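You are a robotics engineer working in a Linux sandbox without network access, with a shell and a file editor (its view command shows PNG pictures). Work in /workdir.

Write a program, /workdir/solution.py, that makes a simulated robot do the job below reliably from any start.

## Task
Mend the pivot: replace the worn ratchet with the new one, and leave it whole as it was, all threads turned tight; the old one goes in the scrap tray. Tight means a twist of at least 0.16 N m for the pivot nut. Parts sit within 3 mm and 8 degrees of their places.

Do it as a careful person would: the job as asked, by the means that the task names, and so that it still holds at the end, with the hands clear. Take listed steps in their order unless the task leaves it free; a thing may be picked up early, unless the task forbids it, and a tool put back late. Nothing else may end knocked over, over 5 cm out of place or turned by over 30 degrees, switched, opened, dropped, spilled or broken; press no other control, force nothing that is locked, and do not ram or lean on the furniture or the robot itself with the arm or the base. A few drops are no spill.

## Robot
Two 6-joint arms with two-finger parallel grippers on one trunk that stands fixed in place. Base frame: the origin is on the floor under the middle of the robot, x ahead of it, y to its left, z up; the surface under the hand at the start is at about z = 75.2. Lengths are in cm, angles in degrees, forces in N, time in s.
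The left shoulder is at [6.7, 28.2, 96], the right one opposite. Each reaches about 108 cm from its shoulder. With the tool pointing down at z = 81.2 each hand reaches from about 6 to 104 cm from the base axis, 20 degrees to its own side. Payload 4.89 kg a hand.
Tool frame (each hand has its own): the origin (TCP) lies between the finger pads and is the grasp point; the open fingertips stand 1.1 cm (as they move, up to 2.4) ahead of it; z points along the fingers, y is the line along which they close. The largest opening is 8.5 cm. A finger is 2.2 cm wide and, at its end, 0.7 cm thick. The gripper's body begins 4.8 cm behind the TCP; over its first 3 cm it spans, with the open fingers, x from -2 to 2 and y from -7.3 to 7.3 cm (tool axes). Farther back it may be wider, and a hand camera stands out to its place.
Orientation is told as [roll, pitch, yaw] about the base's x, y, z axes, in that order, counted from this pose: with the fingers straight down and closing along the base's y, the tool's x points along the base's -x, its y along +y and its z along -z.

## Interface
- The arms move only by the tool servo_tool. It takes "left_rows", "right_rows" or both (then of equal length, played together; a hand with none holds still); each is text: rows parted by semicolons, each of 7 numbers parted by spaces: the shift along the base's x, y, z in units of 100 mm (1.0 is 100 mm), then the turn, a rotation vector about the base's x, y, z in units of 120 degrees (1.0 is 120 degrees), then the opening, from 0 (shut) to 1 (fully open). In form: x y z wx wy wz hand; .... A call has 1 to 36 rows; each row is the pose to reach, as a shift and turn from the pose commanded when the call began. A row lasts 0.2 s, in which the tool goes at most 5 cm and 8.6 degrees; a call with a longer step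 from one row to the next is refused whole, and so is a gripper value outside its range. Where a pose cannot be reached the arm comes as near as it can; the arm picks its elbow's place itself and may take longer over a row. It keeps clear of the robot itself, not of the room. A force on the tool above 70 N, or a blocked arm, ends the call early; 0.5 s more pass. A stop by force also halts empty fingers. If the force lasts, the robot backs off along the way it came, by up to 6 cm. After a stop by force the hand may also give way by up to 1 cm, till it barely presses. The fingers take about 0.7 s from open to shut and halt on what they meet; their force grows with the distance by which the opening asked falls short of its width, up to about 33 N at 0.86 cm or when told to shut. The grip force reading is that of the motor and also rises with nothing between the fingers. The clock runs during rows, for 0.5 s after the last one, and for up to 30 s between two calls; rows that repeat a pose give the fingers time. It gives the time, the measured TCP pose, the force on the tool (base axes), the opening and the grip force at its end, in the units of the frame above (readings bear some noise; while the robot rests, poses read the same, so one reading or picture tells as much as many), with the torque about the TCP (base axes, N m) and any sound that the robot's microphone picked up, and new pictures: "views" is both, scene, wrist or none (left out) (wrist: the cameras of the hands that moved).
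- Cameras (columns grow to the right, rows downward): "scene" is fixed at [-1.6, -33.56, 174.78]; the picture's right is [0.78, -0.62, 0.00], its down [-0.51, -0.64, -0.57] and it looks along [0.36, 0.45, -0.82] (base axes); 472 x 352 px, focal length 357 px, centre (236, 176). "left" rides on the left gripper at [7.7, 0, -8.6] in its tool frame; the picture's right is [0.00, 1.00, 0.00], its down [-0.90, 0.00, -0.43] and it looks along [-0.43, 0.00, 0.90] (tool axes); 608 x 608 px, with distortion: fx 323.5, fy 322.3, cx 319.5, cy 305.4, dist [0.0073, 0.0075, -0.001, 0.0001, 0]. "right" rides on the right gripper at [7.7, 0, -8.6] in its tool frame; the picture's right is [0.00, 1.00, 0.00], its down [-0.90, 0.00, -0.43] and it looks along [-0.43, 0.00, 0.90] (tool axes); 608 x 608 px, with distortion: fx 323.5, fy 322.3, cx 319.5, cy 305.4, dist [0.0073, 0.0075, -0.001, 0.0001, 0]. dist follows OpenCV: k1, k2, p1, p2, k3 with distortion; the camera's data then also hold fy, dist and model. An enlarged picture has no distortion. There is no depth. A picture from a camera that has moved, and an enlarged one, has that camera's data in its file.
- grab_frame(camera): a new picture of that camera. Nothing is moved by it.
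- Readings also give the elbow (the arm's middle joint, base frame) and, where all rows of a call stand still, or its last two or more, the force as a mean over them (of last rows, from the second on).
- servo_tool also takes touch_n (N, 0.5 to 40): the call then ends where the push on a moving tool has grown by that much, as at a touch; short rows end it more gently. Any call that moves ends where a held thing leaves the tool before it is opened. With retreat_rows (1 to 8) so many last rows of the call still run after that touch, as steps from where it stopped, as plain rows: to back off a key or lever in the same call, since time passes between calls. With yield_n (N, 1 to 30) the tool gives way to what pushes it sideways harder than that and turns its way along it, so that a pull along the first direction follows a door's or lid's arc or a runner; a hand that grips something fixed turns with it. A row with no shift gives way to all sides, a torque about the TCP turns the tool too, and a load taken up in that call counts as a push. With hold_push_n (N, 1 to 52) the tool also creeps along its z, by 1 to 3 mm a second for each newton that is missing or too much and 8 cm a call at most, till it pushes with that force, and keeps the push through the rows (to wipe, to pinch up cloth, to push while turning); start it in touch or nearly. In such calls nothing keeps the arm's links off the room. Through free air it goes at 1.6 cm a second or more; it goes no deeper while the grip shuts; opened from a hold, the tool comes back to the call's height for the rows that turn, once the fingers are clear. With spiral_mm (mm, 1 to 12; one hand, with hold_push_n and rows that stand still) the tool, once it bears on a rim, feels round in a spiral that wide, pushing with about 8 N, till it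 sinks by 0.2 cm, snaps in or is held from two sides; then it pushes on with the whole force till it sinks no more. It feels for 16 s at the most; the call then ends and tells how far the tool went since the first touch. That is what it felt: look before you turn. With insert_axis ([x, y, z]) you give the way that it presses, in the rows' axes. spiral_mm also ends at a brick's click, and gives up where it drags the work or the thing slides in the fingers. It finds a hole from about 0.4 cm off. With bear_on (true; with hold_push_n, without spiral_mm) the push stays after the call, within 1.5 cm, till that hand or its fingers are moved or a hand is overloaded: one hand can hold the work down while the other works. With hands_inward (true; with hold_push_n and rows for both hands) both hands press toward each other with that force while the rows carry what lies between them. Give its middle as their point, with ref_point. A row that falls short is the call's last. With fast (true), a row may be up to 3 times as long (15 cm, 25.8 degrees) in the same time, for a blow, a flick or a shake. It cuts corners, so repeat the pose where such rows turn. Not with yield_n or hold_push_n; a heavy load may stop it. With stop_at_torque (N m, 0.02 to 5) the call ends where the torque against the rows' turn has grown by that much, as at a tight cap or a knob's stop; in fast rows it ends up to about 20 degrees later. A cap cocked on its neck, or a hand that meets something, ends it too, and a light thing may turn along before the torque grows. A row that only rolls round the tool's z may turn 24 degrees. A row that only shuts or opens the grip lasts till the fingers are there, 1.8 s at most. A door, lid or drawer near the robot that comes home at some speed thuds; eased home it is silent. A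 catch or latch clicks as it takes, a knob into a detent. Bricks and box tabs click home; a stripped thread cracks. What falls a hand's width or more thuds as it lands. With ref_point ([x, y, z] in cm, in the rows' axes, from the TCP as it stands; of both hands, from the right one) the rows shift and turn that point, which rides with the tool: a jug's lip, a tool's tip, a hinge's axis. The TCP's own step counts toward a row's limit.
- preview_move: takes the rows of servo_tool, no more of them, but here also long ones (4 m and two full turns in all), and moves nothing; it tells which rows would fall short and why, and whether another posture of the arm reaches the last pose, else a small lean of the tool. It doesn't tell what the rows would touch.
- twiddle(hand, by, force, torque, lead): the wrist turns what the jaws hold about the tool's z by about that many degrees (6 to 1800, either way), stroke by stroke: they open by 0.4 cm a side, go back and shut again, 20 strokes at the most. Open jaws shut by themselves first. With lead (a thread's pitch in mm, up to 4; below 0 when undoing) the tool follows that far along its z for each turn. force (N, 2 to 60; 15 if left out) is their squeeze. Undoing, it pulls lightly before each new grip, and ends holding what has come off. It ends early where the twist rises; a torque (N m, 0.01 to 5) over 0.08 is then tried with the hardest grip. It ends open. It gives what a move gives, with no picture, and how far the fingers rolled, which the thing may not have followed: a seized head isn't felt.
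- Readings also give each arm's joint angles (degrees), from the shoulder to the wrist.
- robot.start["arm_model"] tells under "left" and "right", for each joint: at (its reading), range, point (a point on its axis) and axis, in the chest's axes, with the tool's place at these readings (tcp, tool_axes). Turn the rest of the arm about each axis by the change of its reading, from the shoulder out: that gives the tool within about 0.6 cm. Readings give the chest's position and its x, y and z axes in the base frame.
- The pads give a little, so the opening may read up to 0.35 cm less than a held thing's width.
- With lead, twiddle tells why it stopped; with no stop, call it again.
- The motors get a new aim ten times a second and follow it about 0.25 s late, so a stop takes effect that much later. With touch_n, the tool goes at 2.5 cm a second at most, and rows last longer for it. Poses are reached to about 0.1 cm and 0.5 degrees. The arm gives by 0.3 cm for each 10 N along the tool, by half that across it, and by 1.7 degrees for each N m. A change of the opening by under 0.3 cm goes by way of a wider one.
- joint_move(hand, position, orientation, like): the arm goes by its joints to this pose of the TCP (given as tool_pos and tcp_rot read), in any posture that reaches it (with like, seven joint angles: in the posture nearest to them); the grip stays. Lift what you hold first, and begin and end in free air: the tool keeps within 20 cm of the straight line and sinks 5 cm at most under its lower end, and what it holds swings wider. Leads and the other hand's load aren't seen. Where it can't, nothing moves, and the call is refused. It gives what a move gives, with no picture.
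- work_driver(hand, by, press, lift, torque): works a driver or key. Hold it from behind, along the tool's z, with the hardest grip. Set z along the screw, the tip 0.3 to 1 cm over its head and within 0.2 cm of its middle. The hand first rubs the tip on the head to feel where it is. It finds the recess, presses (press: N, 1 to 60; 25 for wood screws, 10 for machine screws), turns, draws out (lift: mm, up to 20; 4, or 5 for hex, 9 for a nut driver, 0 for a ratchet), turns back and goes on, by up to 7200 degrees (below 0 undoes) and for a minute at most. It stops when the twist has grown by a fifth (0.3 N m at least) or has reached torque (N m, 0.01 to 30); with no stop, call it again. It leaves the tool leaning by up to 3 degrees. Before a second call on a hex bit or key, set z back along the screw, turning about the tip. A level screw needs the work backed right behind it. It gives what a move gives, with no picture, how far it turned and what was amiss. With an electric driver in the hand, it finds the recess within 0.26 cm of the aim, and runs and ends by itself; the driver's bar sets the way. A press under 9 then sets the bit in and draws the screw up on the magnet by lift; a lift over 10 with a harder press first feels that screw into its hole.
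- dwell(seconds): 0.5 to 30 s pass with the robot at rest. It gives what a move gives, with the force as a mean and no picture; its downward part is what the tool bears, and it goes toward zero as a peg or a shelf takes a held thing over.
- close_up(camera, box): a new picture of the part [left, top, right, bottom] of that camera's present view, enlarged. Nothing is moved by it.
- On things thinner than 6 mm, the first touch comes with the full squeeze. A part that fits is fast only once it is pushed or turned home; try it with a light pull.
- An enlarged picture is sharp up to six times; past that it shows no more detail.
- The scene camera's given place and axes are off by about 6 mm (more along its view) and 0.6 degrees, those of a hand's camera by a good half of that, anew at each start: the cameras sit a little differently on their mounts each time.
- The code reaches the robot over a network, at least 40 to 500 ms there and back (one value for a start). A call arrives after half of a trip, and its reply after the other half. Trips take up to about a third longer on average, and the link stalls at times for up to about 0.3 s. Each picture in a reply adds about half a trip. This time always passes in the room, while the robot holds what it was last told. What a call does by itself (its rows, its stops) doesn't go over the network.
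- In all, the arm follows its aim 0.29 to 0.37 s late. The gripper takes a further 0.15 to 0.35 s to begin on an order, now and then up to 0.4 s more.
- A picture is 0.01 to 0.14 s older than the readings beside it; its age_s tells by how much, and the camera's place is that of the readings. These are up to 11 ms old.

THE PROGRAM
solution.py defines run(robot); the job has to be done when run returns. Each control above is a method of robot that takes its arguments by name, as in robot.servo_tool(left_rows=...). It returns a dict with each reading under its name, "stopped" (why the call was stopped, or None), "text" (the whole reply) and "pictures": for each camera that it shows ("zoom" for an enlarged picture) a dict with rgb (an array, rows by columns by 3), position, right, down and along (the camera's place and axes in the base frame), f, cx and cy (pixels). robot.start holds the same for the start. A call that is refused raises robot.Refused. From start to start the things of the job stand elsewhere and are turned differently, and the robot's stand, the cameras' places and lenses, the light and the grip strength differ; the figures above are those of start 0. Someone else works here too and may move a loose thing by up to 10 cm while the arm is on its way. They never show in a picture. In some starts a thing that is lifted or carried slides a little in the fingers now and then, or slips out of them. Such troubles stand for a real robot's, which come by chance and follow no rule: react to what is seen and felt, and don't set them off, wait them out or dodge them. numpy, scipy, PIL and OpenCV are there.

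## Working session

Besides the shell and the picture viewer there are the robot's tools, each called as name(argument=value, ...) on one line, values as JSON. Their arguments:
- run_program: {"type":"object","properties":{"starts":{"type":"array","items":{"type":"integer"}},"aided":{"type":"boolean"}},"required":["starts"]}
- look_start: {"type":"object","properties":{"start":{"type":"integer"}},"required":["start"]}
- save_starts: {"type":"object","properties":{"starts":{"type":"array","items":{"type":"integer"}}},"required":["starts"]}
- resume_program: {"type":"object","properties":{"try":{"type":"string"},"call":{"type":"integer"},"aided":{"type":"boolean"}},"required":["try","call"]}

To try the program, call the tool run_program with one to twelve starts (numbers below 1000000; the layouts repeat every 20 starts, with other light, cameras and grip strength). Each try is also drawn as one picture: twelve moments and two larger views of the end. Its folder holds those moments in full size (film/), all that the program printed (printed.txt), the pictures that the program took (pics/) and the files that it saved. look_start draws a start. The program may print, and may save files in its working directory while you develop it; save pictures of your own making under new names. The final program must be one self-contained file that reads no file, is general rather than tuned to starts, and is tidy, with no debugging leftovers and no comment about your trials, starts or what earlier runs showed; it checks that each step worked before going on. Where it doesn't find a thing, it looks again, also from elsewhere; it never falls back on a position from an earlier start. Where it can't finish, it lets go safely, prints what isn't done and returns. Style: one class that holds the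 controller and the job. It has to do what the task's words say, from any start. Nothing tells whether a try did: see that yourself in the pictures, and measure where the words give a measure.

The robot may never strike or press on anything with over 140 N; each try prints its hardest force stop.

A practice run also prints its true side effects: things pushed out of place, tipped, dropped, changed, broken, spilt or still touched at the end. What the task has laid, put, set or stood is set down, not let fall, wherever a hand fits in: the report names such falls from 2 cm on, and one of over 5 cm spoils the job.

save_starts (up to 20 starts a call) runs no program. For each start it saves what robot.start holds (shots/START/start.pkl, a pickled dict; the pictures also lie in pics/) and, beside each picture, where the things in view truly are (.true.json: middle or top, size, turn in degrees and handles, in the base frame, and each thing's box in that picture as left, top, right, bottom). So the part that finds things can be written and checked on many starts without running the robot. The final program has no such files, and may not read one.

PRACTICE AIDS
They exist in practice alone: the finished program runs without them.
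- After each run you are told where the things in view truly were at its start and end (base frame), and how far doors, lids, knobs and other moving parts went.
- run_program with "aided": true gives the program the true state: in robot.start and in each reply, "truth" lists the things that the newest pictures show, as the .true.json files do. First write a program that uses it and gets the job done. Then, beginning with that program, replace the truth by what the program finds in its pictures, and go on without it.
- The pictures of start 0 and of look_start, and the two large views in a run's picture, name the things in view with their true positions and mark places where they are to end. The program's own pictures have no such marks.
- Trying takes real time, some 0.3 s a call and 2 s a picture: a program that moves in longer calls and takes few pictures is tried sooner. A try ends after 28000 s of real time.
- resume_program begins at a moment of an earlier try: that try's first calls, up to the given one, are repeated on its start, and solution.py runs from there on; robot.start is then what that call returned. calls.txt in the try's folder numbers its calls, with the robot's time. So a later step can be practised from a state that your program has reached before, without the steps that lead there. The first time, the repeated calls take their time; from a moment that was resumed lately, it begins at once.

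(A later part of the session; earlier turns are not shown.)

```bash
cd /workdir && cat dev/p5_job.py
```

```text
    # ------------------------------------------------------------------ taking and laying

    def over_stud(self, point, ahead):
        """The tool pose along the stud that has the point so far ahead of the TCP."""
        turn = self.frame(yaw=self.stud_yaw() - self.heading(self.pivot))[:3, :3]
        return self.frame(point, self.pivot[:3, :3] @ turn @ POINTING_DOWN) @ self.frame((0, 0, -ahead))

    def come_down(self, hand, breadth, tool, slack=0.25):
        """Bring the open fingers down round a part. Returns whether they came within slack of the pose."""
        self.opening[hand] = min(breadth + 1.1, FULL_OPENING)
        if not self.move(hand, tool @ self.frame((0, 0, -1.6)), pace=0.8, touch_n=8.0):
            self.move(hand, tool, pace=0.2, touch_n=4.0)
        return self.apply(np.linalg.inv(self.tool(hand)), tool[:3, 3])[2] < slack

    def burdened(self, hand):
        """Whether the hand bears more than a part. Where the load or the opening is odd, it is weighed."""
        excess = self.reading[f"{hand}_opening"] - WIDTH[self.held[hand]]
        if -self.reading[f"{hand}_ft_force"][2] < PART_LOAD + 1.0 and -0.45 < excess < 0.12:
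            return False
        return -np.mean([self.call("dwell", seconds=0.5)[f"{hand}_ft_force"][2] for _ in range(36)]) > PART_LOAD

    def draw_off(self, hand, length):
        """Draw the held part straight up. One that snags, or brings something along, is put back."""
        name, start = self.held[hand], self.aim[hand]
        goal = self.apply(start, (0, 0, -length))
        snagged = all(self.slide(hand, goal - self.aim[hand][:3, 3], 0.3, touch_n=8.0) for _ in range(2))
        if snagged or self.burdened(hand):
            self.slide(hand, start[:3, 3] - self.aim[hand][:3, 3], 0.3, touch_n=12.0)
            self.release(hand)
            raise RuntimeError(f"the {name} does not come free")
        if not self.holds(hand):
            raise RuntimeError(f"the {name} slipped from the fingers")

    def take_off(self, hand, name):
        """Lift the top part off the stud."""
        if name == NUT:
            self.unscrew(hand)
        else:
            pose = self.find_on_stud(hand, name, SEAT[name])
            pose[2, 3] += SEAT[name] - self.height_of(pose)
            tool = self.over_stud(pose[:3, 3], self.tip(WIDTH[name]) + TIP_CLEARANCE)
            if not self.come_down(hand, WIDTH[name], tool):
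                raise RuntimeError(f"a finger met something beside the {name}")
            self.grip(hand, name, pose)
        self.stack.remove(name)
        self.draw_off(hand, STUD_TOP + 1.0 - self.held_height(hand))

    def held_height(self, hand):
        return self.height_of(self.tool(hand) @ self.hold[hand])

    def pick_up(self, name):
        """Take a part from where it lies on the bench. Returns the hand that holds it."""
        grip = self.lying.pop(name)
        hand = grip.hand
        self.last_seen[name] = grip.pose[:3, 3]
        leeway = 0.15 * min(len(self.failures_at(grip.pose)), 2)
        self.failed_grips.append(grip)

        def sight_from(back, reach, spare, earlier=()):
            middle, breadth = self.between_fingers(name, grip)
            self.opening[hand] = min(breadth + spare, FULL_OPENING)
            self.travel(hand, self.grip_pose(middle, breadth, grip.yaw, grip.slant) @ self.frame((0, 0, -back)))
            pose, view = self.sight(hand, name, grip.pose, reach, 0.4, 2.0, earlier=earlier, least=0.4)
            if pose is not None:
                grip.pose = pose
                return view
            return None

        far = sight_from(RUN_IN, 2.0, 2.0)
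        if not far or not (sight_from(4.0, 0.8, 1.1, [far]) or sight_from(RUN_IN, 2.0, 1.1)):
            self.false_finds.append(self.last_seen[name])
            raise RuntimeError(f"the {name} is not where it was")
        middle, breadth = self.between_fingers(name, grip)
        slack = max(0.25, self.middle(name, grip.pose)[2] - middle[2] - 0.1) + leeway
        if not self.come_down(hand, breadth, self.grip_pose(middle, breadth, grip.yaw, grip.slant), slack):
            raise RuntimeError(f"a finger met something beside the {name}")
        self.grip(hand, name, grip.pose)
        self.draw_off(hand, 1.8)
        self.failed_grips.pop()
        return hand

    def lay(self, hand, name, place, yaw):
        """Set the held part down at a place, by touch. Returns the pose in which it lies."""
        tool = self.laying(hand, name, place + [0, 0, 4.0], yaw)
        if self.lean(tool) > ASKEW:
            self.travel(hand, self.tool_frame(tool[:3, 3] + [0, 0, CARRY_HEIGHT - 4.0], yaw))
        self.travel(hand, tool)
        legs = (2.8, 0.5), (3.0, 0.15), (4.0, 0.15)
        if not any(self.rise(hand, -depth, pace, touch_n=3.0) for depth, pace in legs):
            raise RuntimeError(f"nothing bears the {name}")
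        pose = self.tool(hand) @ self.hold[hand]
        lowest = self.body(name, pose)[:, 2].min()
        if lowest > place[2] + 2.0:
            self.bench.pop(hand, None)
            raise RuntimeError(f"something lies where the {name} should go")
        self.release(hand)
        self.slide(hand, -4.0 * tool[:3, 2], 1.0)
        guess = self.frame((*pose[:2, 3], np.clip(lowest, place[2] - 1.0, place[2])), yaw=self.heading(pose))
        pose = self.sight(hand, name, guess, 2.0, 0.3, 3.0, known=False, least=0.4)[0]
        if pose is None:
            raise RuntimeError(f"the {name} does not lie where it was set down")
        return pose

    def holder(self, name):
        return next((hand for hand in SIDE if self.held[hand] == name), None)

    def locate(self, name):
        """Find a part whose place is not known. One that does not lie flat on the bench is laid there."""
        if name in self.stack or name in self.lying or self.holder(name):
            return
        near = name in self.last_seen and np.linalg.norm(self.last_seen[name] - self.pivot[:3, 3]) < 20.0
        next_up = abs(self.stack_top() - SEAT[name]) < 0.1
        height = self.nut_height if name == NUT else SEAT[name]
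        if near and next_up and self.on_top(self.worker, name, height) is not None:
            self.stack.append(name)
            return
        grip = self.search(name)
        untidy = self.lean(grip.pose) > ASKEW or self.on_helmet(grip.pose) or self.lies_at(grip.pose[:3, 3])
        self.lying[name] = grip
        if untidy and name != WORN:
            self.park(self.pick_up(name), name)

    def park(self, hand, name):
        place, yaw = self.plan_parking(hand, name)
        self.failed_places.append(place)
        pose = self.lay(hand, name, place, yaw)
        self.failed_places.pop()
        if name == CARRIER:
            yaw = self.facing(self.heading(pose))
        self.lying[name] = SimpleNamespace(pose=pose, hand=hand, yaw=yaw, slant=0.0, shift=0.0)

    # ------------------------------------------------------------------ the thread

    def roll(self, hand, degrees, pace=22.5):
        """Set the fingers, then turn about the stud."""
        count = int(np.ceil(max(abs(degrees) / pace, 1)))
        self.send(hand, np.linspace(np.zeros(6), np.append(np.zeros(3), self.pivot[:3, 2] * degrees), count + 1))

    def turn_nut(self, hand, degrees, press, limit, pace=22.5):
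        """Turn the nut (above 0 undoes) and follow its thread, bearing on it with press newtons
        to steady the helmet. Returns whether a torque of limit ended the turn."""
        turns = np.linspace(0, degrees, int(np.ceil(abs(degrees) / pace)) + 1)
        turns = np.append(turns, degrees)
        lifts = turns / 360 * THREAD_PITCH
        lifts[:-1] -= press / ARM_STIFFNESS
        before, axis = self.wound(hand), self.pivot[:3, 2]
        off_centre = self.aim[hand][:3, 0] * (self.hold[hand][0, 3] if self.held[hand] else 0.0)
        orbit = off_centre - Rotation.from_rotvec(np.outer(turns, axis), degrees=True).apply(off_centre)
        steps = np.hstack([np.outer(lifts, axis) + orbit, np.outer(turns, axis)])
        stopped = self.send(hand, steps, stop_at_torque=limit)
        self.nut_height = max(SEAT[NUT], self.nut_height + (self.wound(hand) - before) / 360 * THREAD_PITCH)
        return stopped

    def steadying(self, hand):
        """The press that the grip on the nut can pass on without sliding."""
        return min(12.0, 0.4 * self.reading[f"{hand}_grip_force"])

    def reach_nut(self, hand):
        """Bring the open fingers down round the nut on the stud."""
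        pose = self.find_on_stud(hand, NUT, self.nut_height)
        if abs(self.height_of(pose) - self.nut_height) > 0.25:
            self.nut_height = max(self.height_of(pose), SEAT[NUT])
        tool = self.over_stud(self.on_stud(self.nut_height)[:3, 3], self.tip(NUT_FLATS) + NUT_CLEARANCE)
        if not self.come_down(hand, WIDTH[NUT], tool):
            raise RuntimeError("a finger met something beside the nut")

    def take_flats(self, hand, way):
        """Wind the open fingers back for a stroke (way 1 undoes, -1 tightens) and shut them
        across two flats of the nut. Returns the turn that the wrist has room for."""
        turn = -way * NUT_FACE * np.floor((way * self.wound(hand) + WRIST_RANGE) / NUT_FACE)
        goal = self.on_stud(self.nut_height + self.tip(NUT_FLATS) + NUT_CLEARANCE)[:3, 3]
        for _ in range(3):
            self.opening[hand] = WIDTH[NUT] + 1.0
            self.roll(hand, turn)
            if np.linalg.norm(goal - self.aim[hand][:3, 3]) > 0.06:
                self.slide(hand, goal - self.aim[hand][:3, 3], 0.3)
            self.set_fingers(hand, 0.0)
            if not self.spans(hand, NUT):
                raise RuntimeError("the fingers did not close on the nut")
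            if self.reading[f"{hand}_opening"] < NUT_FLATS + 0.15:
                break
            turn = way * NUT_FACE / 2
        return way * WRIST_RANGE - self.wound(hand)

    def nut_is_loose(self, hand):
        """Pull lightly on the nut: one that is off its thread follows."""
        return not self.slide(hand, 0.5 * self.pivot[:3, 2], 0.07, touch_n=3.0)

    def unscrew(self, hand):
        self.reach_nut(hand)
        for _ in range(STROKES):
            turn = self.take_flats(hand, 1)
            last_turns = self.nut_height + turn / 360 * THREAD_PITCH > STUD_SHOULDER - 0.16
            press, limit = (min(self.steadying(hand), 8.0), 0.2) if last_turns else (self.steadying(hand), 0.4)
            if (self.turn_nut(hand, turn, press, limit) or last_turns) and self.nut_is_loose(hand):
                ahead = self.tip(NUT_FLATS) + NUT_CLEARANCE
                self.grip(hand, NUT, self.tool(hand) @ self.frame((0, 0, ahead), POINTING_DOWN))
                return
        raise RuntimeError("the nut does not come off")

    def start_thread(self, hand):
        """Turn the held nut on the tip of the stud, and check that the thread holds it."""
        self.nut_height = self.held_height(hand)
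        before = self.wound(hand)
        if self.turn_nut(hand, -WRIST_RANGE - before, 5.0, 0.2, pace=12.0):
            self.turn_nut(hand, before - self.wound(hand), 0.0, 0.3, pace=12.0)
        if self.nut_is_loose(hand):
            self.rise(hand, 1.0)
            raise RuntimeError("the nut does not take the thread")

    def twist(self, hand):
        """The mean tightening torque that the hand keeps on the nut."""
        torques = [self.reading[f"{hand}_wrist_torque"]]
        torques += [self.call("dwell", seconds=0.5)[f"{hand}_wrist_torque"] for _ in range(2)]
        return float(np.mean(torques, axis=0) @ self.pivot[:3, 2])

    def tighten(self, hand):
        """Run the nut down, slowly near its seat, then turn it on in small steps until it is tight."""
        self.reach_nut(hand)
        for _ in range(STROKES):
            turn = self.take_flats(hand, -1)
            near_seat = self.nut_height + turn / 360 * THREAD_PITCH < SEAT[NUT] + 0.1
            if self.turn_nut(hand, turn, self.steadying(hand), 0.12, pace=9.5 if near_seat else 22.5):
                break
        for _ in range(4):
            turn = self.take_flats(hand, -1)
            depth = self.steadying(hand) / ARM_STIFFNESS
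            self.slide(hand, -depth * self.pivot[:3, 2], 0.2)
            for _ in range(min(int(-turn / 9), 12)):
                self.roll(hand, -9.0, pace=3.0)
                twist = self.twist(hand)
                if twist > NUT_TORQUE:
                    break
            self.slide(hand, depth * self.pivot[:3, 2], 0.2)
            self.set_fingers(hand, WIDTH[NUT] + 1.0)
            if twist > NUT_TORQUE:
                print(f"The nut holds a twist of {twist:.2f} N m.")
                self.rise(hand, 3.0)
                return
        raise RuntimeError("the nut does not come tight")

    # ------------------------------------------------------------------ fitting

    def fit(self, hand, name):
        """Thread the held part on the stud and lower it until it bears."""
        seat = STUD_SHOULDER - 0.2 if name == NUT else SEAT[name]
        for attempt in range(3):
            if self.sighted_by != hand:
                self.sight_posts(hand)
            self.sighted_by = None
            self.travel(hand, self.threading(hand, name, STUD_TOP + 1.2))
            hold = self.in_hand(hand, name)
            if self.askew(hand):
                raise RuntimeError(f"the {name} has turned in the fingers")
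            if name == NUT or attempt:
                hold = self.feel_underside(hand, name)
            self.move(hand, self.threading(hand, name, STUD_TOP + 0.5), pace=0.3)
            axis = self.pivot[:3, 2]
            proud = max(0.0, self.tip(WIDTH[name]) - hold[2, 3]) if name in (NEW, RING) else 0.0
            for turn, touch in ((0, 3.0), (0, 5.0), (2.5, 4.0), (-5, 4.0), (7.5, 4.0), (-10, 4.0)):
                if turn:
                    self.slide(hand, 0.2 * axis, 0.2)
                    self.roll(hand, turn)
                self.slide(hand, (seat - 0.4 - self.held_height(hand)) * axis, 0.12, touch_n=touch)
                height = self.held_height(hand)
                if height < seat + proud + 0.25:
                    return
                if height > STUD_SHOULDER and touch > 3.0:
                    break
            self.draw_off(hand, STUD_TOP + 1.2 - height)
        raise RuntimeError(f"the {name} does not go on the stud")

    def feel_underside(self, hand, name):
        """Touch the tip of the stud with the held part, beside its bore. That tells how far along
        the camera's line of sight it sits. Returns its pose in the tool frame."""
        axis, hold = self.pivot[:3, 2], self.hold[hand]
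        self.move(hand, self.threading(hand, name, STUD_TOP + 0.5) @ self.frame((0, 0.8, 0)), pace=0.4)
        if not self.slide(hand, -1.2 * axis, 0.1, touch_n=2.0):
            self.slide(hand, 1.2 * axis, 0.4)
            raise RuntimeError(f"the {name} does not touch the stud")
        top = self.apply(hold, (0, 0, THICK[name]))
        if name == NUT:
            hold = self.frame(top, POINTING_DOWN) @ self.frame((0, 0, -THICK[NUT]))
        sightline = top - self.mount[hand][:3, 3]
        self.hold[hand] = self.frame(sightline / sightline[2] * (self.held_height(hand) - STUD_TOP)) @ hold
        self.slide(hand, 0.5 * axis, 0.25)
        return self.hold[hand]

    def threading(self, hand, name, height):
        """The tool pose that has the held part in line with the stud, at that height."""
        tool, hold = self.over_stud(self.pivot[:3, 3], 0.0), self.hold[hand]
        if name == CARRIER:
            turn = self.wrap(self.heading(self.pivot) - self.heading(tool @ hold))
            tool = self.stepped(tool, np.append(np.zeros(3), turn * self.pivot[:3, 2]))
        tool[:3, 3] += self.on_stud(height)[:3, 3] - (tool @ hold)[:3, 3]
        return tool

    # ------------------------------------------------------------------ the job

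    def set_aside(self, name):
        self.locate(name)
        if name in self.stack:
            self.survey_bench(self.worker)
            self.take_off(self.worker, name)
        if self.holder(name):
            self.park(self.holder(name), name)

    def in_tray(self, name, pose, tray):
        x, y, z = self.apply(np.linalg.inv(tray), self.middle(name, pose))
        return (np.abs([x, y]) < np.divide(TRAY_SIZE, 2) - 1.0).all() and z < TRAY_RIM - TRAY_FLOOR

    def scrap(self, name):
        """Set a part down in the middle of the scrap tray."""
        self.locate(name)
        tray = self.find_tray(self.holder(name) or self.scrapper)
        if name in self.stack:
            self.take_off(self.scrapper, name)
        elif name in self.lying:
            pose = self.lying[name].pose
            if self.in_tray(name, pose, tray) and len(self.failures_at(pose)) > 2:
                print(f"The {name} has slipped into the tray, where it cannot be lifted and set down again.")
                return
            self.pick_up(name)
        hand, place = self.holder(name), tray[:3, 3]
        yaws = [self.facing(self.wrap(self.heading(tray) + 90.0, 180.0) + turn) for turn in (0, -45, 45, -90, 90)]
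        rooms = [min(self.room(hand, self.laying(hand, name, place, yaw), WIDTH[name]), 2.8) for yaw in yaws]
        pose = self.lay(hand, name, place, yaws[np.argmax(rooms)])
        if not self.in_tray(name, pose, self.find_tray(hand)):
            raise RuntimeError(f"the {name} does not lie in the tray")
        self.lying[name] = SimpleNamespace(pose=pose)

    def put_on(self, name):
        """Put a part on the stud. One that is still held from a failed try is gripped afresh."""
        if self.holder(name):
            self.park(self.holder(name), name)
        self.locate(name)
        if name in self.stack:
            return
        self.opening[self.lying[name].hand] = FULL_OPENING
        self.sight_posts(self.lying[name].hand)
        hand = self.pick_up(name)
        if self.askew(hand):
            self.park(hand, name)
            hand = self.pick_up(name)
        self.fit(hand, name)
        if name == NUT:
            self.start_thread(hand)
        self.release(hand)
        self.stack.append(name)
        height = self.nut_height if name == NUT else SEAT[name]
        self.slide(hand, (STUD_TOP + 1.0 - height) * self.pivot[:3, 2], 1.0)
        if name != NUT:
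            self.find_on_stud(hand, name, height)

    def secure(self):
        """Put the nut on and turn it tight; then feel whether the stack is as low as it was."""
        self.put_on(NUT)
        self.tighten(self.worker)
        top = self.on_stud(SEAT[NUT] + THICK[NUT])[:3, 3]
        excess = self.feel(self.worker, top, self.stud_yaw(), 1.2) - top[2]
        if excess > 0.25:
            self.nut_height = SEAT[NUT] + excess
            self.take_off(self.worker, NUT)
            raise RuntimeError("the nut binds above its seat")
        if excess < -0.45:
            raise ValueError("a part is missing under the nut")

    def back_off(self):
        """After a mishap: note what has left the fingers, and lift the hands clear."""
        for hand in SIDE:
            if not self.holds(hand):
                self.held[hand] = None
                if self.opening[hand] == 0.0:
                    self.set_fingers(hand, self.reading[f"{hand}_opening"] + 1.0)
            self.withdraw(hand)

    def persist(self, step, *arguments):
        """Do a step, starting it afresh after each mishap (a RuntimeError)."""
        for attempt in range(TRIES):
            try:
                if attempt:
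                    self.back_off()
                return step(*arguments)
            except RuntimeError as mishap:
                if attempt == TRIES - 1:
                    raise
                print(f"Trying again: {mishap}.")

    def prepare(self):
        self.find_pivot("right")
        for hand in ("left", "right"):
            self.calibrate(hand)
        self.note_bench()

    def steps(self):
        return ([("find the pivot", self.prepare), ("find the new ratchet", self.locate, NEW)]
                + [(f"take off the {name}", self.set_aside, name) for name in (NUT, COVER, CARRIER, RING)]
                + [("put the worn ratchet in the scrap tray", self.scrap, WORN)]
                + [(f"put on the {name}", self.put_on, name) for name in (NEW, RING, CARRIER, COVER)]
                + [("put on the nut and turn it tight", self.secure)])

    def clear_hands(self):
        """Set down whatever is still held, and bring both hands away from the work."""
        self.back_off()
        for hand in SIDE:
            if self.held[hand]:
                self.park(hand, self.held[hand])
        for hand in SIDE:
            self.rest(hand)

    def achieve(self, text, step, *arguments):
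        """Do a step and tell whether it worked."""
        try:
            self.persist(step, *arguments)
        except (RuntimeError, ValueError, cv2.error) as mishap:
            print(f"Could not {text}: {mishap}.")
            return False
        return True

    def mend(self):
        """Do the steps in order. If only the worn ratchet has gone astray, the pivot is still built up."""
        steps, undone = self.steps(), []
        while steps:
            text, step, *arguments = steps.pop(0)
            if not self.achieve(text, step, *arguments):
                undone.append(text)
                if step != self.scrap or self.stack or not self.achieve("empty the hands", self.clear_hands):
                    break
        undone += [step[0] for step in steps]
        if not self.achieve("bring the hands clear", self.clear_hands):
            undone.append("bring the hands clear")
        print(f"Not done: {'; '.join(undone)}." if undone else
              "Done: the new ratchet is in, the nut is tight, and the worn ratchet is in the tray.")
```

```bash
cd /workdir && sed -n 270,470p dev/p4_find.py; cat dev/t35.py; cat dev/build.sh; cat dev/ed.py
```

```text
        ray = np.linspace(view.camera[:3, 3], point, 100)
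        hidden = self.helmet_gaps(ray[None], 0.0) < -0.5
        return ray[hidden.argmax() - 2] if hidden.any() else point

    def spots(self, name, view, before):
        """Where a view, by itself or against one from before, suggests that a part may be."""
        if before is None:
            spots = [spot for spot in self.candidates(view, name) if not self.lies_at(spot)][:4]
        else:
            spots = sorted((self.first_hit(view, spot) for spot in self.changes(before, view)),
                           key=lambda spot: bool(self.lies_at(spot)))
        if np.linalg.norm(view.tool[:2, 3] - self.pivot[:2, 3]) < 5.0:
            spots.insert(0, self.on_stud(self.stack_top())[:3, 3])
        return [spot + (0, 0, 0.5) for spot in spots if abs(spot[0] - self.pivot[0, 3]) < 30.0]

    def search(self, name):
        """Look all over the bench and round the pivot for a part, first where it was last."""
        last = self.last_seen.get(name, self.pivot[:3, 3] + (-15, -19, 0))[:2] - self.pivot[:2, 3]
        stations = sorted(SEARCH_VIEWS, key=lambda at: np.linalg.norm(last - (at[1], SIDE[at[0]] * at[2])))
        for earlier, station in product((self.overviews, {}) if name in self.last_seen else ({},), stations):
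            view, before = self.overview(station), earlier.get(station)
            for spot in self.spots(name, view, before):
                pose = self.recognise(station[0], name, spot, WIDTH[name] / 2 + 2.0, before)
                if pose is None or sum(np.linalg.norm(pose[:3, 3] - place) < 1.0 for place in self.false_finds) > 1:
                    continue
                if all(self.middle(name, pose)[2] > middle[2] + 0.3 for middle in self.lies_at(pose[:3, 3])):
                    self.last_seen[name] = pose[:3, 3]
                    return self.plan_grip(view, name, pose)
        self.false_finds.clear()
        raise RuntimeError(f"the {name} is nowhere to be seen")

    def find_tray(self, hand):
        """The frame of the scrap tray's floor, x along its longer side."""
        rim_z = self.board_z + TRAY_RIM
        for ahead, aside in ((-14, 17), (0, 22), (-18, 0), (-14, 28)):
            view = self.survey(hand, ahead, aside, 0.0)
            for patch in self.blobs(self.coloured(view.image, "red"), 800):
                flat = self.on_level(view, patch, rim_z)[:, :2].astype(np.float32)
                middle, sides, turn = cv2.minAreaRect(flat)
                if np.abs(np.sort(sides)[::-1] - TRAY_SIZE).max() < 1.5:
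                    yaw = self.wrap(turn + (0.0 if sides[0] > sides[1] else 90.0), 180.0)
                    return self.frame((*middle, self.board_z + TRAY_FLOOR), yaw=yaw)
        raise RuntimeError("the scrap tray is nowhere to be seen")

    # ------------------------------------------------------------------ room on the bench

    def free_space(self, view, level, bare=False):
        """A function that tells how far points on a level are from anything that shows there.
        With bare, only the light grey of the bench counts as free."""
        half, cell = 40.0, 0.2
        middle = np.append(view.tool[:2, 3], level)
        flat = self.flatten(view, self.frame(middle), half, cell)
        shade = np.log(flat.mean(axis=2) + 10.0)
        slope = np.hypot(cv2.Sobel(shade, cv2.CV_32F, 1, 0), cv2.Sobel(shade, cv2.CV_32F, 0, 1)) / 8
        free = (slope < 0.1) & (flat.max(axis=2) > 20)
        if bare:
            free &= self.coloured(flat, "grey") & (shade > np.log(75))
        gaps = cv2.distanceTransform(free.astype(np.uint8), cv2.DIST_L2, 5) * cell

        def gap(points):
            index = np.clip(np.round((points[..., :2] - middle[:2] + half) / cell).astype(int), 0, len(gaps) - 1)
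            return gaps[index[..., 1], index[..., 0]]
        return gap

    def finger_marks(self, breadth, yaw):
        """Where the open fingers come down beside a part of that breadth, from its middle."""
        marks = [(x, side * (breadth / 2 + y), 0) for x in (-1, 0, 1) for y in (0.6, 1.1, 1.6) for side in (-1, 1)]
        return self.apply(self.frame(yaw=yaw), marks)

    def between_fingers(self, name, grip):
        """The middle, at the level of their tips, and the breadth of what the fingers close on."""
        body, middle = self.body(name, grip.pose), self.middle(name, grip.pose)
        level = grip.pose[2, 3] if self.lean(grip.pose) < ASKEW else max(body[:, 2].min(), middle[2] - 1.0)
        fingers = self.frame((*middle[:2], level), yaw=grip.yaw)
        along, across, up = self.apply(np.linalg.inv(fingers), body).T
        across = across[(np.abs(along - grip.shift) < FINGER_WIDTH / 2 + 0.15) & (up > -0.1)]
        if len(across) == 0:
            return middle, WIDTH[name]
        return self.apply(fingers, (grip.shift, (across.max() + across.min()) / 2, 0)), np.ptp(across) + 0.05

    def grip_pose(self, middle, breadth, yaw, slant):
        """The tool pose that takes a part from the bench, leaning by slant toward its camera."""
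        side = np.copysign(1.0, slant)
        inward = side * FINGER_WIDTH / 2 - slant / MOST_SLANT
        corner = self.apply(self.frame(middle, yaw=yaw), (-inward, 0, TIP_CLEARANCE))
        return self.aimed(corner, (side * FINGER_WIDTH / 2, 0, self.tip(breadth)), yaw, -slant)

    def awkwardness(self, name, grip):
        """How ill a grip suits a part. A flat one is best taken as it will go on the stud. On one that leans,
        the fingers should close along its level diameter, lean its way and keep to its low side."""
        pose, lean = grip.pose, self.lean(grip.pose)
        downhill, sideways, upright = self.frame(yaw=grip.yaw)[:3, :3].T @ pose[:3, 2]
        slant = -np.degrees(np.arctan2(downhill, upright)) * (ASKEW < lean < 65.0)
        shift = np.clip(2.0 * downhill, -SHIFTS[1], SHIFTS[1]) * (20.0 < lean < 80.0)
        cost = 0.015 * abs(grip.slant) + 0.02 * abs(grip.slant - slant) + 0.8 * abs(grip.shift - shift)
        if lean > ASKEW:
            skew = 2 * abs(downhill * sideways) + sideways ** 2 * (0.1 + 2 * upright)
            return cost + 2.5 * skew / np.hypot(downhill, sideways)
        crosswise = abs(self.wrap(grip.yaw - self.heading(pose if name == CARRIER else self.pivot), 180))
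        if name == CARRIER:
            return cost + 0.002 * crosswise + 0.6 * (crosswise > 25)
        return cost + 0.002 * crosswise + 0.4 * (abs(self.wrap(crosswise, 90)) > 1)

    def failures_at(self, pose):
        return [grip for grip in self.failed_grips if np.linalg.norm(grip.pose[:2, 3] - pose[:2, 3]) < 1.5]

    def repetition(self, grip):
        """How many grips like this one have failed at that place."""
        return sum(np.exp(-(self.wrap(failed.yaw - grip.yaw, 180) / 20) ** 2 - ((failed.slant - grip.slant) / 30) ** 2
                          - ((failed.shift - grip.shift) / 1.2) ** 2) for failed in self.failures_at(grip.pose))

    def plan_grip(self, view, name, pose):
        """Choose how to take a part where it lies: with which hand, at what yaw and slant,
        and with the fingers shifted how far from its middle."""
        gap = self.free_space(view, pose[2, 3] + THICK[name])
        hands = [hand for hand in SIDE if SIDE[hand] * (pose[1, 3] - self.pivot[1, 3]) > -22.0]
        meant = self.scrapper if name == WORN else self.worker
        own = np.degrees(np.arctan2(pose[1, 2], pose[0, 2])) if self.lean(pose) > ASKEW else self.heading(pose)
        yaws = self.wrap(np.append(self.heading(self.pivot) + np.arange(0, 360, 15), own + np.arange(0, 360, 90)))
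        faces = [self.apply(plan.pose, share * self.rim(other))[:, :2]
                 for other, plan in self.lying.items() for share in (1.0, 0.7, 0.4)]
        others = cKDTree(np.vstack([np.empty((0, 2)), *faces]))
        options = []
        for yaw, shift, hand, slant in product(yaws[np.abs(yaws) < YAW_LIMIT], SHIFTS, hands, SLANTS):
            grip = SimpleNamespace(pose=pose, hand=hand, yaw=yaw, slant=slant, shift=shift)
            middle, breadth = self.between_fingers(name, grip)
            marks = middle + self.finger_marks(breadth, yaw)
            crowded = (gap(marks) < 0.15).mean() + max(0.0, 0.6 - others.query(marks[:, :2])[0].min())
            cost = (4 * crowded + 2.5 * self.repetition(grip) + self.awkwardness(name, grip)
                    + 0.001 * abs(yaw - self.stud_yaw()) + 0.3 * (hand != meant))
            options.append((cost, grip, middle + (0, 0, 3.0 * self.on_helmet(pose)), breadth))
        least, best = np.inf, None
        for cost, grip, middle, breadth in sorted(options, key=lambda option: option[0]):
            if cost < least:
                room = self.room(grip.hand, self.grip_pose(middle, breadth, grip.yaw, grip.slant), breadth + 1.2)
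                cost += max(1.5 - room, 0.0) + 6.0 * max(-room, 0.0)
                if room > -1.5 and cost < least:
                    least, best = cost, grip
        if best is None:
            raise RuntimeError(f"no hand has room to take the {name}")
        return best

    def survey_bench(self, hand):
        """Note where the bench is free on the hand's side."""
        if not self.held[hand]:
            self.opening[hand] = FULL_OPENING
        ahead, aside = PARKING_VIEW[hand]
        view = self.survey(hand, ahead, aside, 0.0)
        places = np.mgrid[-20:9:0.5, -8:8.1:0.5, 0:1].reshape(3, -1).T + np.append(view.tool[:2, 3], self.board_z)
        self.bench[hand] = places, self.free_space(view, self.board_z, bare=True)

    def plan_parking(self, hand, name):
        """The roomiest free place on the bench for the held part, and the yaw to lay it at."""
        if hand not in self.bench:
            self.survey_bench(hand)
        places, gap = self.bench[hand]
        for yaw in (-SIDE[hand] * 90.0, 0.0, SIDE[hand] * 90.0):
            tool = self.laying(hand, name, np.zeros(3), yaw)
            marks = places[:, None] + self.footprint(hand, name, tool)
            margins = gap(marks).min(axis=1)
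            for other, plan in self.lying.items():
                distances = np.linalg.norm(marks - plan.pose[:3, 3], axis=2).min(axis=1)
                margins = np.minimum(margins, distances - EXTENT[other])
            merits = np.minimum(margins, 3.5) - 0.02 * np.linalg.norm(places - self.pivot[:3, 3], axis=1)
            merits -= sum(np.linalg.norm(places - failed, axis=1) < 4.0 for failed in self.failed_places)
            for index in np.argsort(-merits):
                tools = self.frame(places[index]) @ tool, self.grip_pose(places[index], WIDTH[name], yaw, 0.0)
                if margins[index] > 0.5 and all(self.room(hand, pose, WIDTH[name] + 1.2) > 0.7 for pose in tools):
                    return places[index], yaw
        raise RuntimeError(f"there is no free place for the {name}")

    def laying(self, hand, name, place, yaw):
        """The tool pose that sets the held part down at a place, as level as the tool can lean for."""
        hold = self.hold[hand]
        hinge = np.cross(POINTING_DOWN @ hold[:3, 2], (0, 0, -np.sign(hold[2, 2])))
        angle = min(self.lean(hold), MOST_SLANT) if self.lean(hold) > ASKEW else 0.0
        turn = Rotation.from_rotvec(angle * hinge / max(np.linalg.norm(hinge), 1e-6), degrees=True)
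        tool = self.frame(axes=turn.as_matrix() @ POINTING_DOWN, yaw=yaw)
        tool[:3, 3] = place - np.append((tool @ hold)[:2, 3], self.body(name, tool @ hold)[:, 2].min())
        return tool

    def footprint(self, hand, name, tool):
        """Points on the bench under the held part, the fingers and whatever of the hand is low."""
        marks = [self.finger_marks(WIDTH[name], self.angles(tool)[2]), self.arc(WIDTH[name] / 2 - 0.4, 0, 12)]
        hull = self.apply(tool, [(0, 0, 2), (0, 0, -2), (0, 0, -6), (0, 0, -10), CAMERA_PLACE])
        marks.append(hull[hull[:, 2] < 10.0])
        if name == CARRIER:
            marks.append(self.apply(tool @ self.hold[hand], [(x, y, 0) for x in (2.5, 3.7) for y in (-0.4, 0.4)]))
        return np.vstack(marks) * [1, 1, 0]
exec(open('/workdir/dev/off.py').read())
import re
ims=[]
for s in (32,40,42,43,34):
    m=mender(s); fs=sorted(glob.glob(f'runs/033_start{s}/state*.pkl')); vars(m).update(pickle.load(open(fs[3],'rb'))); P=m.pivot[:3,3]
    n=int(re.search(r'guesses v(\d+) ref None new',open(f'runs/033_start{s}/log.txt').read())[1])
    v=load(m,f'runs/033_start{s}/v{n-1:03d}.pkl'); pose=m.lying.pop(NEW).pose
    gap=m.free_space(v,pose[2,3]+0.7); out=[]
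    for yaw in (-90,-10,0,10,70,90,110):
        g=SimpleNamespace(pose=pose,hand='right',yaw=yaw,slant=0.,shift=0.); mid,br=m.between_fingers(NEW,g)
        out.append((yaw,round(float((gap(mid+m.finger_marks(br,yaw))<0.15).mean()),2),round(m.room('right',m.grip_pose(mid,br,yaw,0.),br+1.2),1)))
    print(s,P.round(),out)
m=mender(32)
grid([u8(load(m,f'runs/033_start32/v{n:03d}.pkl').image) for n in (69,171,206)],3,540)
#!/bin/bash
# build.sh SCRIPT  -> development solution.py ; build.sh -> final
cd /workdir
parts="dev/p1_head.py dev/p2_motion.py dev/p3_vision.py dev/p4_find.py"
[ -f dev/p5_job.py ] && parts="$parts dev/p5_job.py"
cat $parts > dev/all.py
if [ -n "$1" ]; then cat dev/all.py dev/hooks.py dev/$1.py > solution.py; else cat dev/all.py dev/p9_run.py > solution.py; fi
python3 -m py_compile solution.py && wc -l solution.py
def sub(f, a, b, count=1):
    s=open(f).read(); assert a in s, (f, a[:60]); open(f,'w').write(s.replace(a,b,count))
def cut(f, start, end, new):
    s=open(f).read(); i=s.index(start); j=s.index(end,i) if end else len(s); open(f,'w').write(s[:i]+new+s[j:])
P1,P2,P3,P4,P5='dev/p1_head.py','dev/p2_motion.py','dev/p3_vision.py','dev/p4_find.py','dev/p5_job.py'
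```

```bash
cd /workdir && cat dev/p1_head.py; grep -n "def stud_yaw" -A14 dev/p*.py; grep -n "def facing" -A10 dev/p*.py; ls; ls runs | tail -30
```

```text
"""Replace the worn ratchet in the visor pivot of a helmet.

The stack on the stud is taken off part by part and laid on the bench, the worn
ratchet goes into the scrap tray, and the stack is built up again on the new one.
Lengths are in cm, angles in degrees, and poses are 4 x 4 frames.

Pivot frame: origin where the stud meets its plate, z up the stud, x toward the
guide pin. Part frame: origin at the bottom of the bore, z up, x along the tab.
"""
from itertools import product
from types import SimpleNamespace

import cv2
import numpy as np
from scipy.ndimage import maximum_filter, maximum_filter1d
from scipy.optimize import least_squares
from scipy.spatial import cKDTree
from scipy.spatial.transform import Rotation

WORN, NEW, RING = "worn ratchet", "new ratchet", "damper ring"
CARRIER, COVER, NUT = "visor carrier", "pivot cover", "pivot nut"
POSTS = "stud and guide pin"

# The parts: width across the grip, thickness, bore radius, height of the seat on the stud.
WIDTH = {WORN: 4.0, NEW: 4.0, RING: 2.6, CARRIER: 3.2, COVER: 5.2, NUT: 2.6}
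THICK = {WORN: 0.7, NEW: 0.7, RING: 0.6, CARRIER: 0.7, COVER: 0.7, NUT: 1.1}
BORE = {WORN: 0.35, NEW: 0.35, RING: 0.35, CARRIER: 0.35, COVER: 0.35, NUT: 0.33}
SEAT = {WORN: 0.0, NEW: 0.0, RING: 0.7, CARRIER: 1.3, COVER: 2.0, NUT: 2.7}
TEETH, TOOTH_DEPTH = 18, 0.155
TAB_LENGTH, TAB_WIDTH = 4.1, 1.6
EXTENT = {name: TAB_LENGTH if name == CARRIER else width / 2 for name, width in WIDTH.items()}
STUD_RADIUS, STUD_SHOULDER, STUD_TOP, STUD_TIP_RADIUS = 0.3, 3.38, 3.62, 0.19
PIN_RADIUS, PIN_TOP, PIN_OFFSET = 0.25, 2.1, 3.3
PAWL_OFFSET, PAWL_TOP = 3.0, 0.9
THREAD_PITCH = 0.1
NUT_FACE, NUT_FLATS, NUT_CLEARANCE = 45.0, 2.4, 0.25
NUT_TORQUE = 0.26

# The bench.
TABLE_Z = 75.2
BOARD_ABOVE_TABLE = 0.6
PLATE_ABOVE_BOARD, PLATE_ABOVE_CENTRE = 27.25, 12.5
CARRY_HEIGHT = 8.0
BESIDE_HELMET = (1.0, 26.0)
TRAY_FLOOR, TRAY_RIM, TRAY_SIZE = 0.4, 2.8, (11.0, 9.0)
# Boxes round the leaflet and the wall at the bench's end, as corners counted from the pivot.
FIXTURES = np.array([[(21, -21, -30), (40, 21, 0)], [(-60, -120, -30), (60, -78, 60)]], float)

# The robot.
SIDE = {"right": -1.0, "left": 1.0}
POINTING_DOWN = np.diag([-1.0, 1.0, -1.0])
FULL_OPENING = 8.5
TIP_REACH = ([0, 2, 3, 4, 5, 6, 7, 8.5], [2.40, 2.40, 2.34, 2.24, 2.09, 1.89, 1.61, 1.08])
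CAMERA_PLACE = np.array([7.7, 0.0, -8.6])
CAMERA_AXES = np.array([[0.0, -0.9033, -0.429], [1.0, 0.0, 0.0], [0.0, -0.429, 0.9033]])
WRIST_BACK, WRIST_STEP, WRIST_ASIDE, LEAST_FOLD = 24.2, 10.0, 13.4, 15.6
YAW_LIMIT, WRIST_RANGE = 110.0, 160.0
FINGER_WIDTH, TIP_CLEARANCE = 2.2, 0.06
RUN_IN, ASKEW, STEEP = 11.0, 7.0, 35.0
MOST_SLANT = 36.0
SLANTS = MOST_SLANT * np.array([0, 0.33, -0.33, 0.6, -0.6, 0.83, -0.83, 1, -1])
SHIFTS = (0.0, 0.7, -0.7)
PART_LOAD = 0.36
ARM_STIFFNESS = 33.0
TRIES, STROKES = 16, 10
ASKED_STOPS = ("as much as was asked", "by the amount asked")
# Yaw of the tool, and where the nut lies in the tool frame.
CALIBRATION_VIEWS = [(0, (0, 0, 7)), (-90, (0, 0, 4.5)), (-60, (7, 5, 4.5)), (0, (7, -5, 4.5)),
                     (45, (-2, 0, 13)), (90, (6, 0, 4.5)), (90, (0, 0, 4.5))]
# Where a hand looks over the bench from: ahead of the pivot, and out to its own side.
PARKING_VIEW = {"right": (8, 54), "left": (8, 42)}
PIVOT_VIEW = ("right", 0, -1)
SEARCH_VIEWS = ([("left", *place) for place in ((-4, 34), (6, 22), (-15, 19), (-20, 2))] + [PIVOT_VIEW]
                + [("right", *place) for place in ((14, 56), (-8, 56), (-4, 36), (6, 22), (-20, 2), (-15, 19))])


class PivotMender:
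    """Controller, vision and job."""

    def __init__(self, robot):
        self.robot = robot
        self.reading = dict(robot.start)
        self.lens = {hand: robot.start["pictures"][hand] for hand in SIDE}
        self.white = {hand: self.white_of(self.lens[hand]["rgb"]) for hand in SIDE}
        self.mount = {hand: self.frame(CAMERA_PLACE, CAMERA_AXES) for hand in SIDE}
        self.offset = {hand: np.zeros(3) for hand in SIDE}
        self.aim = {hand: self.tool(hand) for hand in SIDE}
        self.opening = {hand: FULL_OPENING for hand in SIDE}
        self.held = {hand: None for hand in SIDE}
        self.hold = {hand: np.eye(4) for hand in SIDE}
        self.worker, self.scrapper = "right", "left"
        self.nut_height = SEAT[NUT]
        self.pivot = None
        self.board_z = TABLE_Z + BOARD_ABOVE_TABLE
        self.stack = [WORN, RING, CARRIER, COVER, NUT]
        self.lying = {}
        self.last_seen = {}
        self.failed_grips = []
        self.failed_places = []
        self.false_finds = []
        self.overviews = {}
        self.bench = {}
        self.sighted_by = None

    # ------------------------------------------------------------------ geometry

    @staticmethod
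    def frame(position=(0, 0, 0), axes=None, yaw=0.0):
        pose = np.eye(4)
        pose[:3, :3] = Rotation.from_euler("z", yaw, degrees=True).as_matrix()
        if axes is not None:
            pose[:3, :3] = pose[:3, :3] @ Rotation.from_matrix(axes).as_matrix()
        pose[:3, 3] = position
        return pose

    def tool_frame(self, position, yaw, pitch=0.0, roll=0.0):
        turn = Rotation.from_euler("xy", [roll, pitch], degrees=True).as_matrix()
        return self.frame(position, turn @ POINTING_DOWN, yaw)

    def nudged(self, pose, step):
        """The pose shifted by step[:3] and turned by step[3:], in its own axes."""
        return pose @ self.frame(step[:3], Rotation.from_rotvec(step[3:], degrees=True).as_matrix())

    def aimed(self, point, spot, yaw, pitch=0.0, roll=0.0):
        """The tool pose that has the point at that spot of the tool frame."""
        return self.tool_frame(point, yaw, pitch, roll) @ self.frame(-np.asarray(spot, float))

    @staticmethod
    def apply(pose, points):
        return np.asarray(points, float) @ pose[:3, :3].T + pose[:3, 3]

    @staticmethod
    def heading(pose):
        return float(np.degrees(np.arctan2(pose[1, 0], pose[0, 0])))

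    @staticmethod
    def lean(pose):
        return float(np.degrees(np.arccos(min(1.0, abs(pose[2, 2])))))

    @staticmethod
    def wrap(angle, period=360.0):
        return (angle + period / 2) % period - period / 2

    @staticmethod
    def angles(tool):
        return Rotation.from_matrix(tool[:3, :3] @ POINTING_DOWN).as_euler("xyz", degrees=True)

    @staticmethod
    def tip(opening):
        """How far the fingertips stand ahead of the TCP."""
        return float(np.interp(opening, *TIP_REACH))

    def middle(self, name, pose):
        return self.apply(pose, (0, 0, THICK[name] / 2))

    def body(self, name, pose):
        """Points round both faces of a part."""
        rim = self.rim(name)
        return self.apply(pose, np.vstack([rim, rim * [1, 1, 0]]))

    def on_stud(self, height):
        return self.pivot @ self.frame((0, 0, height))

    def stack_top(self):
        return sum(THICK[name] for name in self.stack)

    def travel_z(self):
        if self.pivot is None:
            return self.board_z + PLATE_ABOVE_BOARD + 15.0
        return self.pivot[2, 3] + SEAT[NUT] + THICK[NUT] + 5.0

    def helmet_hull(self):
        """Points on a hull round the helmet, cut back where its face is open."""
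        around, along = np.meshgrid(np.linspace(0, 2 * np.pi, 120), np.linspace(-13.3, 14.0, 60))
        girth = np.sqrt(1 - (along / np.where(along < 0, 13.31, 23.0)) ** 2)
        girth = np.vstack([girth, girth[-1] * np.linspace(0, 1, 16)[:, None]])
        along = np.vstack([along, np.repeat(along[-1:], 16, axis=0)])
        front = np.minimum(14.3 * girth * np.cos(around[0]) - 0.25, np.interp(along, (-2, 3, 14), (14.3, 8.3, 7.5)))
        points = np.stack([front, along, 12.3 * girth * np.sin(around[0]) - PLATE_ABOVE_CENTRE], axis=-1)
        return self.apply(self.frame(self.pivot[:3, 3], yaw=self.heading(self.pivot)), points.reshape(-1, 3))

    def shoulder(self, hand):
        return np.add(self.robot.start["arm_model"][hand]["point"][0], self.reading["chest position"])

    def arm_balls(self, hand, places, turn, opening):
        """Centres and radii of balls that cover the arm's end, with the TCP at each place.
        The last ball is at the end of the forearm."""
        spread = 4.0 + 0.1 * opening
        gripper = np.array(
            [(0, side * (opening / 2 + 0.4), z, 1.2) for side in (-1, 1) for z in (1, -1)]
            + [(0, side * (spread - inward), z, 2.3) for side in (-1, 1)
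               for inward, z in ((0.8, -3), (0, -5.5), (0.5, -8))]
            + [(0, 0, z, 4.1) for z in np.arange(-8, -29, -2.5)]
            + [(7.7, 0, -9.5, 2.8), (4.5, 0, -11.5, 2.2), (0, 0, 1.5, min(opening / 2, 2.6))]
            + [(*self.hold[hand][:3, 3], EXTENT[name]) for name in [self.held[hand]] if name])
        centres = [places + turn @ ball[:3] for ball in gripper]
        radii = list(gripper[:, 3])

        wrist = places - WRIST_BACK * turn[:, 2]
        reach = wrist[:, :2] - self.shoulder(hand)[:2]
        bearing = np.arctan2(reach[:, 1], reach[:, 0]) + SIDE[hand] * np.arcsin(
            np.minimum(1.0, WRIST_ASIDE / np.linalg.norm(reach, axis=1)))
        ahead = np.stack([np.cos(bearing), np.sin(bearing), 0 * bearing], axis=1)
        outward = SIDE[hand] * np.cross([0, 0, 1], ahead)
        back = -SIDE[hand] * np.cross(turn[:, 2], outward)
        back /= np.linalg.norm(back, axis=1, keepdims=True)
        knuckle = wrist + WRIST_STEP * back
        links = [wrist + back * WRIST_STEP / 2] + [knuckle + outward * d for d in np.arange(-2, 10, 2.5)]
        forearm = [knuckle + outward * WRIST_ASIDE + d * ([0, 0, 0.5] - 0.85 * ahead) for d in (9, 6, 3, 0)]
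        radii += [4.7] * len(links) + [7.2] * len(forearm)
        return np.array(centres + links + forearm), np.array(radii)[:, None]

    def helmet_gaps(self, centres, radii):
        """The gap between the helmet and the arm, for each of its places."""
        hull = self.helmet_hull()
        distance, nearest = cKDTree(hull).query(centres)
        middle = self.pivot[:3, 3] - (0, 0, PLATE_ABOVE_CENTRE)
        inside = ((centres - hull[nearest]) * (hull[nearest] - middle)).sum(axis=-1) < 0
        return (np.where(inside, -distance, distance) - radii).min(axis=0)

    def room(self, hand, tool, opening):
        """The least gap to the helmet or a fixture on the way down and then in along the tool to that pose.
        There is none where the elbow cannot fold so far."""
        run_in = tool[:3, 3] - np.outer(np.linspace(0, RUN_IN, 9), tool[:3, 2])
        above = run_in[-1] + np.outer(np.arange(1.5, 24, 1.5), (0, 0, 1))
        centres, radii = self.arm_balls(hand, np.vstack([run_in, above]), tool[:3, :3], opening)
        if np.linalg.norm(centres[-1] - self.shoulder(hand), axis=1).min() < LEAST_FOLD:
            return -np.inf
        gaps = [np.linalg.norm(centres - np.clip(centres, *box), axis=-1) - radii
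                for box in FIXTURES + self.pivot[:3, 3]]
        return float(min(np.min(gaps), self.helmet_gaps(centres, radii).min()))

    def lowest_level(self, hand, tool):
        """How low a part can be carried in safety, straight over or under that tool pose."""
        name, ahead = self.held[hand], self.hold[hand][2, 3]
        levels = np.arange(self.travel_z(), self.board_z + CARRY_HEIGHT + ahead, -0.5)
        places = np.column_stack([np.tile(tool[:2, 3], (len(levels), 1)), levels])
        clear = self.helmet_gaps(*self.arm_balls(hand, places, tool[:3, :3], WIDTH[name])) > 3.0
        if np.linalg.norm(tool[:2, 3] - self.pivot[:2, 3]) < EXTENT[name] + 4.0:
            clear &= levels > self.pivot[2, 3] + STUD_TOP + 0.8 + ahead
        return levels[max(np.cumprod(clear).sum() - 1, 0)]
dev/p4_find.py:114:    def stud_yaw(self):
dev/p4_find.py-115-        """The yaw at which the fingers close across the line from the pawl to the guide pin."""
dev/p4_find.py-116-        return self.facing(self.heading(self.pivot))
dev/p4_find.py-117-
dev/p4_find.py-118-    def rolled(self, pivot, point):
dev/p4_find.py-119-        """The pivot's frame once the helmet has rolled in its cradle, so that the stud runs through the point."""
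dev/p4_find.py-120-        centre = self.frame((0, 0, -PLATE_ABOVE_CENTRE))
dev/p4_find.py-121-        x, y, z = self.apply(np.linalg.inv(pivot @ centre), point)
dev/p4_find.py-122-        return self.nudged(pivot @ centre, np.degrees([0, 0, 0, -y, x, 0]) / z) @ np.linalg.inv(centre)
dev/p4_find.py-123-
dev/p4_find.py-124-    def sight_posts(self, hand):
dev/p4_find.py-125-        """Bring the pivot's place up to date from a look at the stud and the guide pin."""
dev/p4_find.py-126-        for spot in ((4.5, 0, 5.5), (5.5, 2.5, 7.0), (5.5, -2.5, 7.0)):
dev/p4_find.py-127-            tip = self.apply(self.pivot, (0, 0, STUD_TOP))
dev/p4_find.py-128-            self.travel(hand, self.aimed(tip, spot, self.stud_yaw()))
dev/p4_find.py:110:    def facing(self, heading):
dev/p4_find.py-111-        """The tool's yaw along a heading, or against it where the wrist needs that."""
dev/p4_find.py-112-        return heading if abs(heading) < YAW_LIMIT else self.wrap(heading, 180.0)
dev/p4_find.py-113-
dev/p4_find.py-114-    def stud_yaw(self):
dev/p4_find.py-115-        """The yaw at which the fingers close across the line from the pawl to the guide pin."""
dev/p4_find.py-116-        return self.facing(self.heading(self.pivot))
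dev/p4_find.py-117-
dev/p4_find.py-118-    def rolled(self, pivot, point):
dev/p4_find.py-119-        """The pivot's frame once the helmet has rolled in its cradle, so that the stud runs through the point."""
dev/p4_find.py-120-        centre = self.frame((0, 0, -PLATE_ABOVE_CENTRE))
__pycache__
dev
dev_016
dev_017
dev_025
dev_028
dev_030
dev_035
pics
runs
shots
solution.py
start0
v
036_start52
037_start52
038_start52
039_start52
040_start52
041_start0
041_start1
041_start10
041_start2
041_start3
041_start4
041_start5
041_start52
041_start6
041_start7
041_start8
041_start9
042_start53
043_start56
043_start57
043_start58
043_start59
043_start60
043_start61
043_start62
043_start63
043_start64
043_start65
043_start66
043_start67
```

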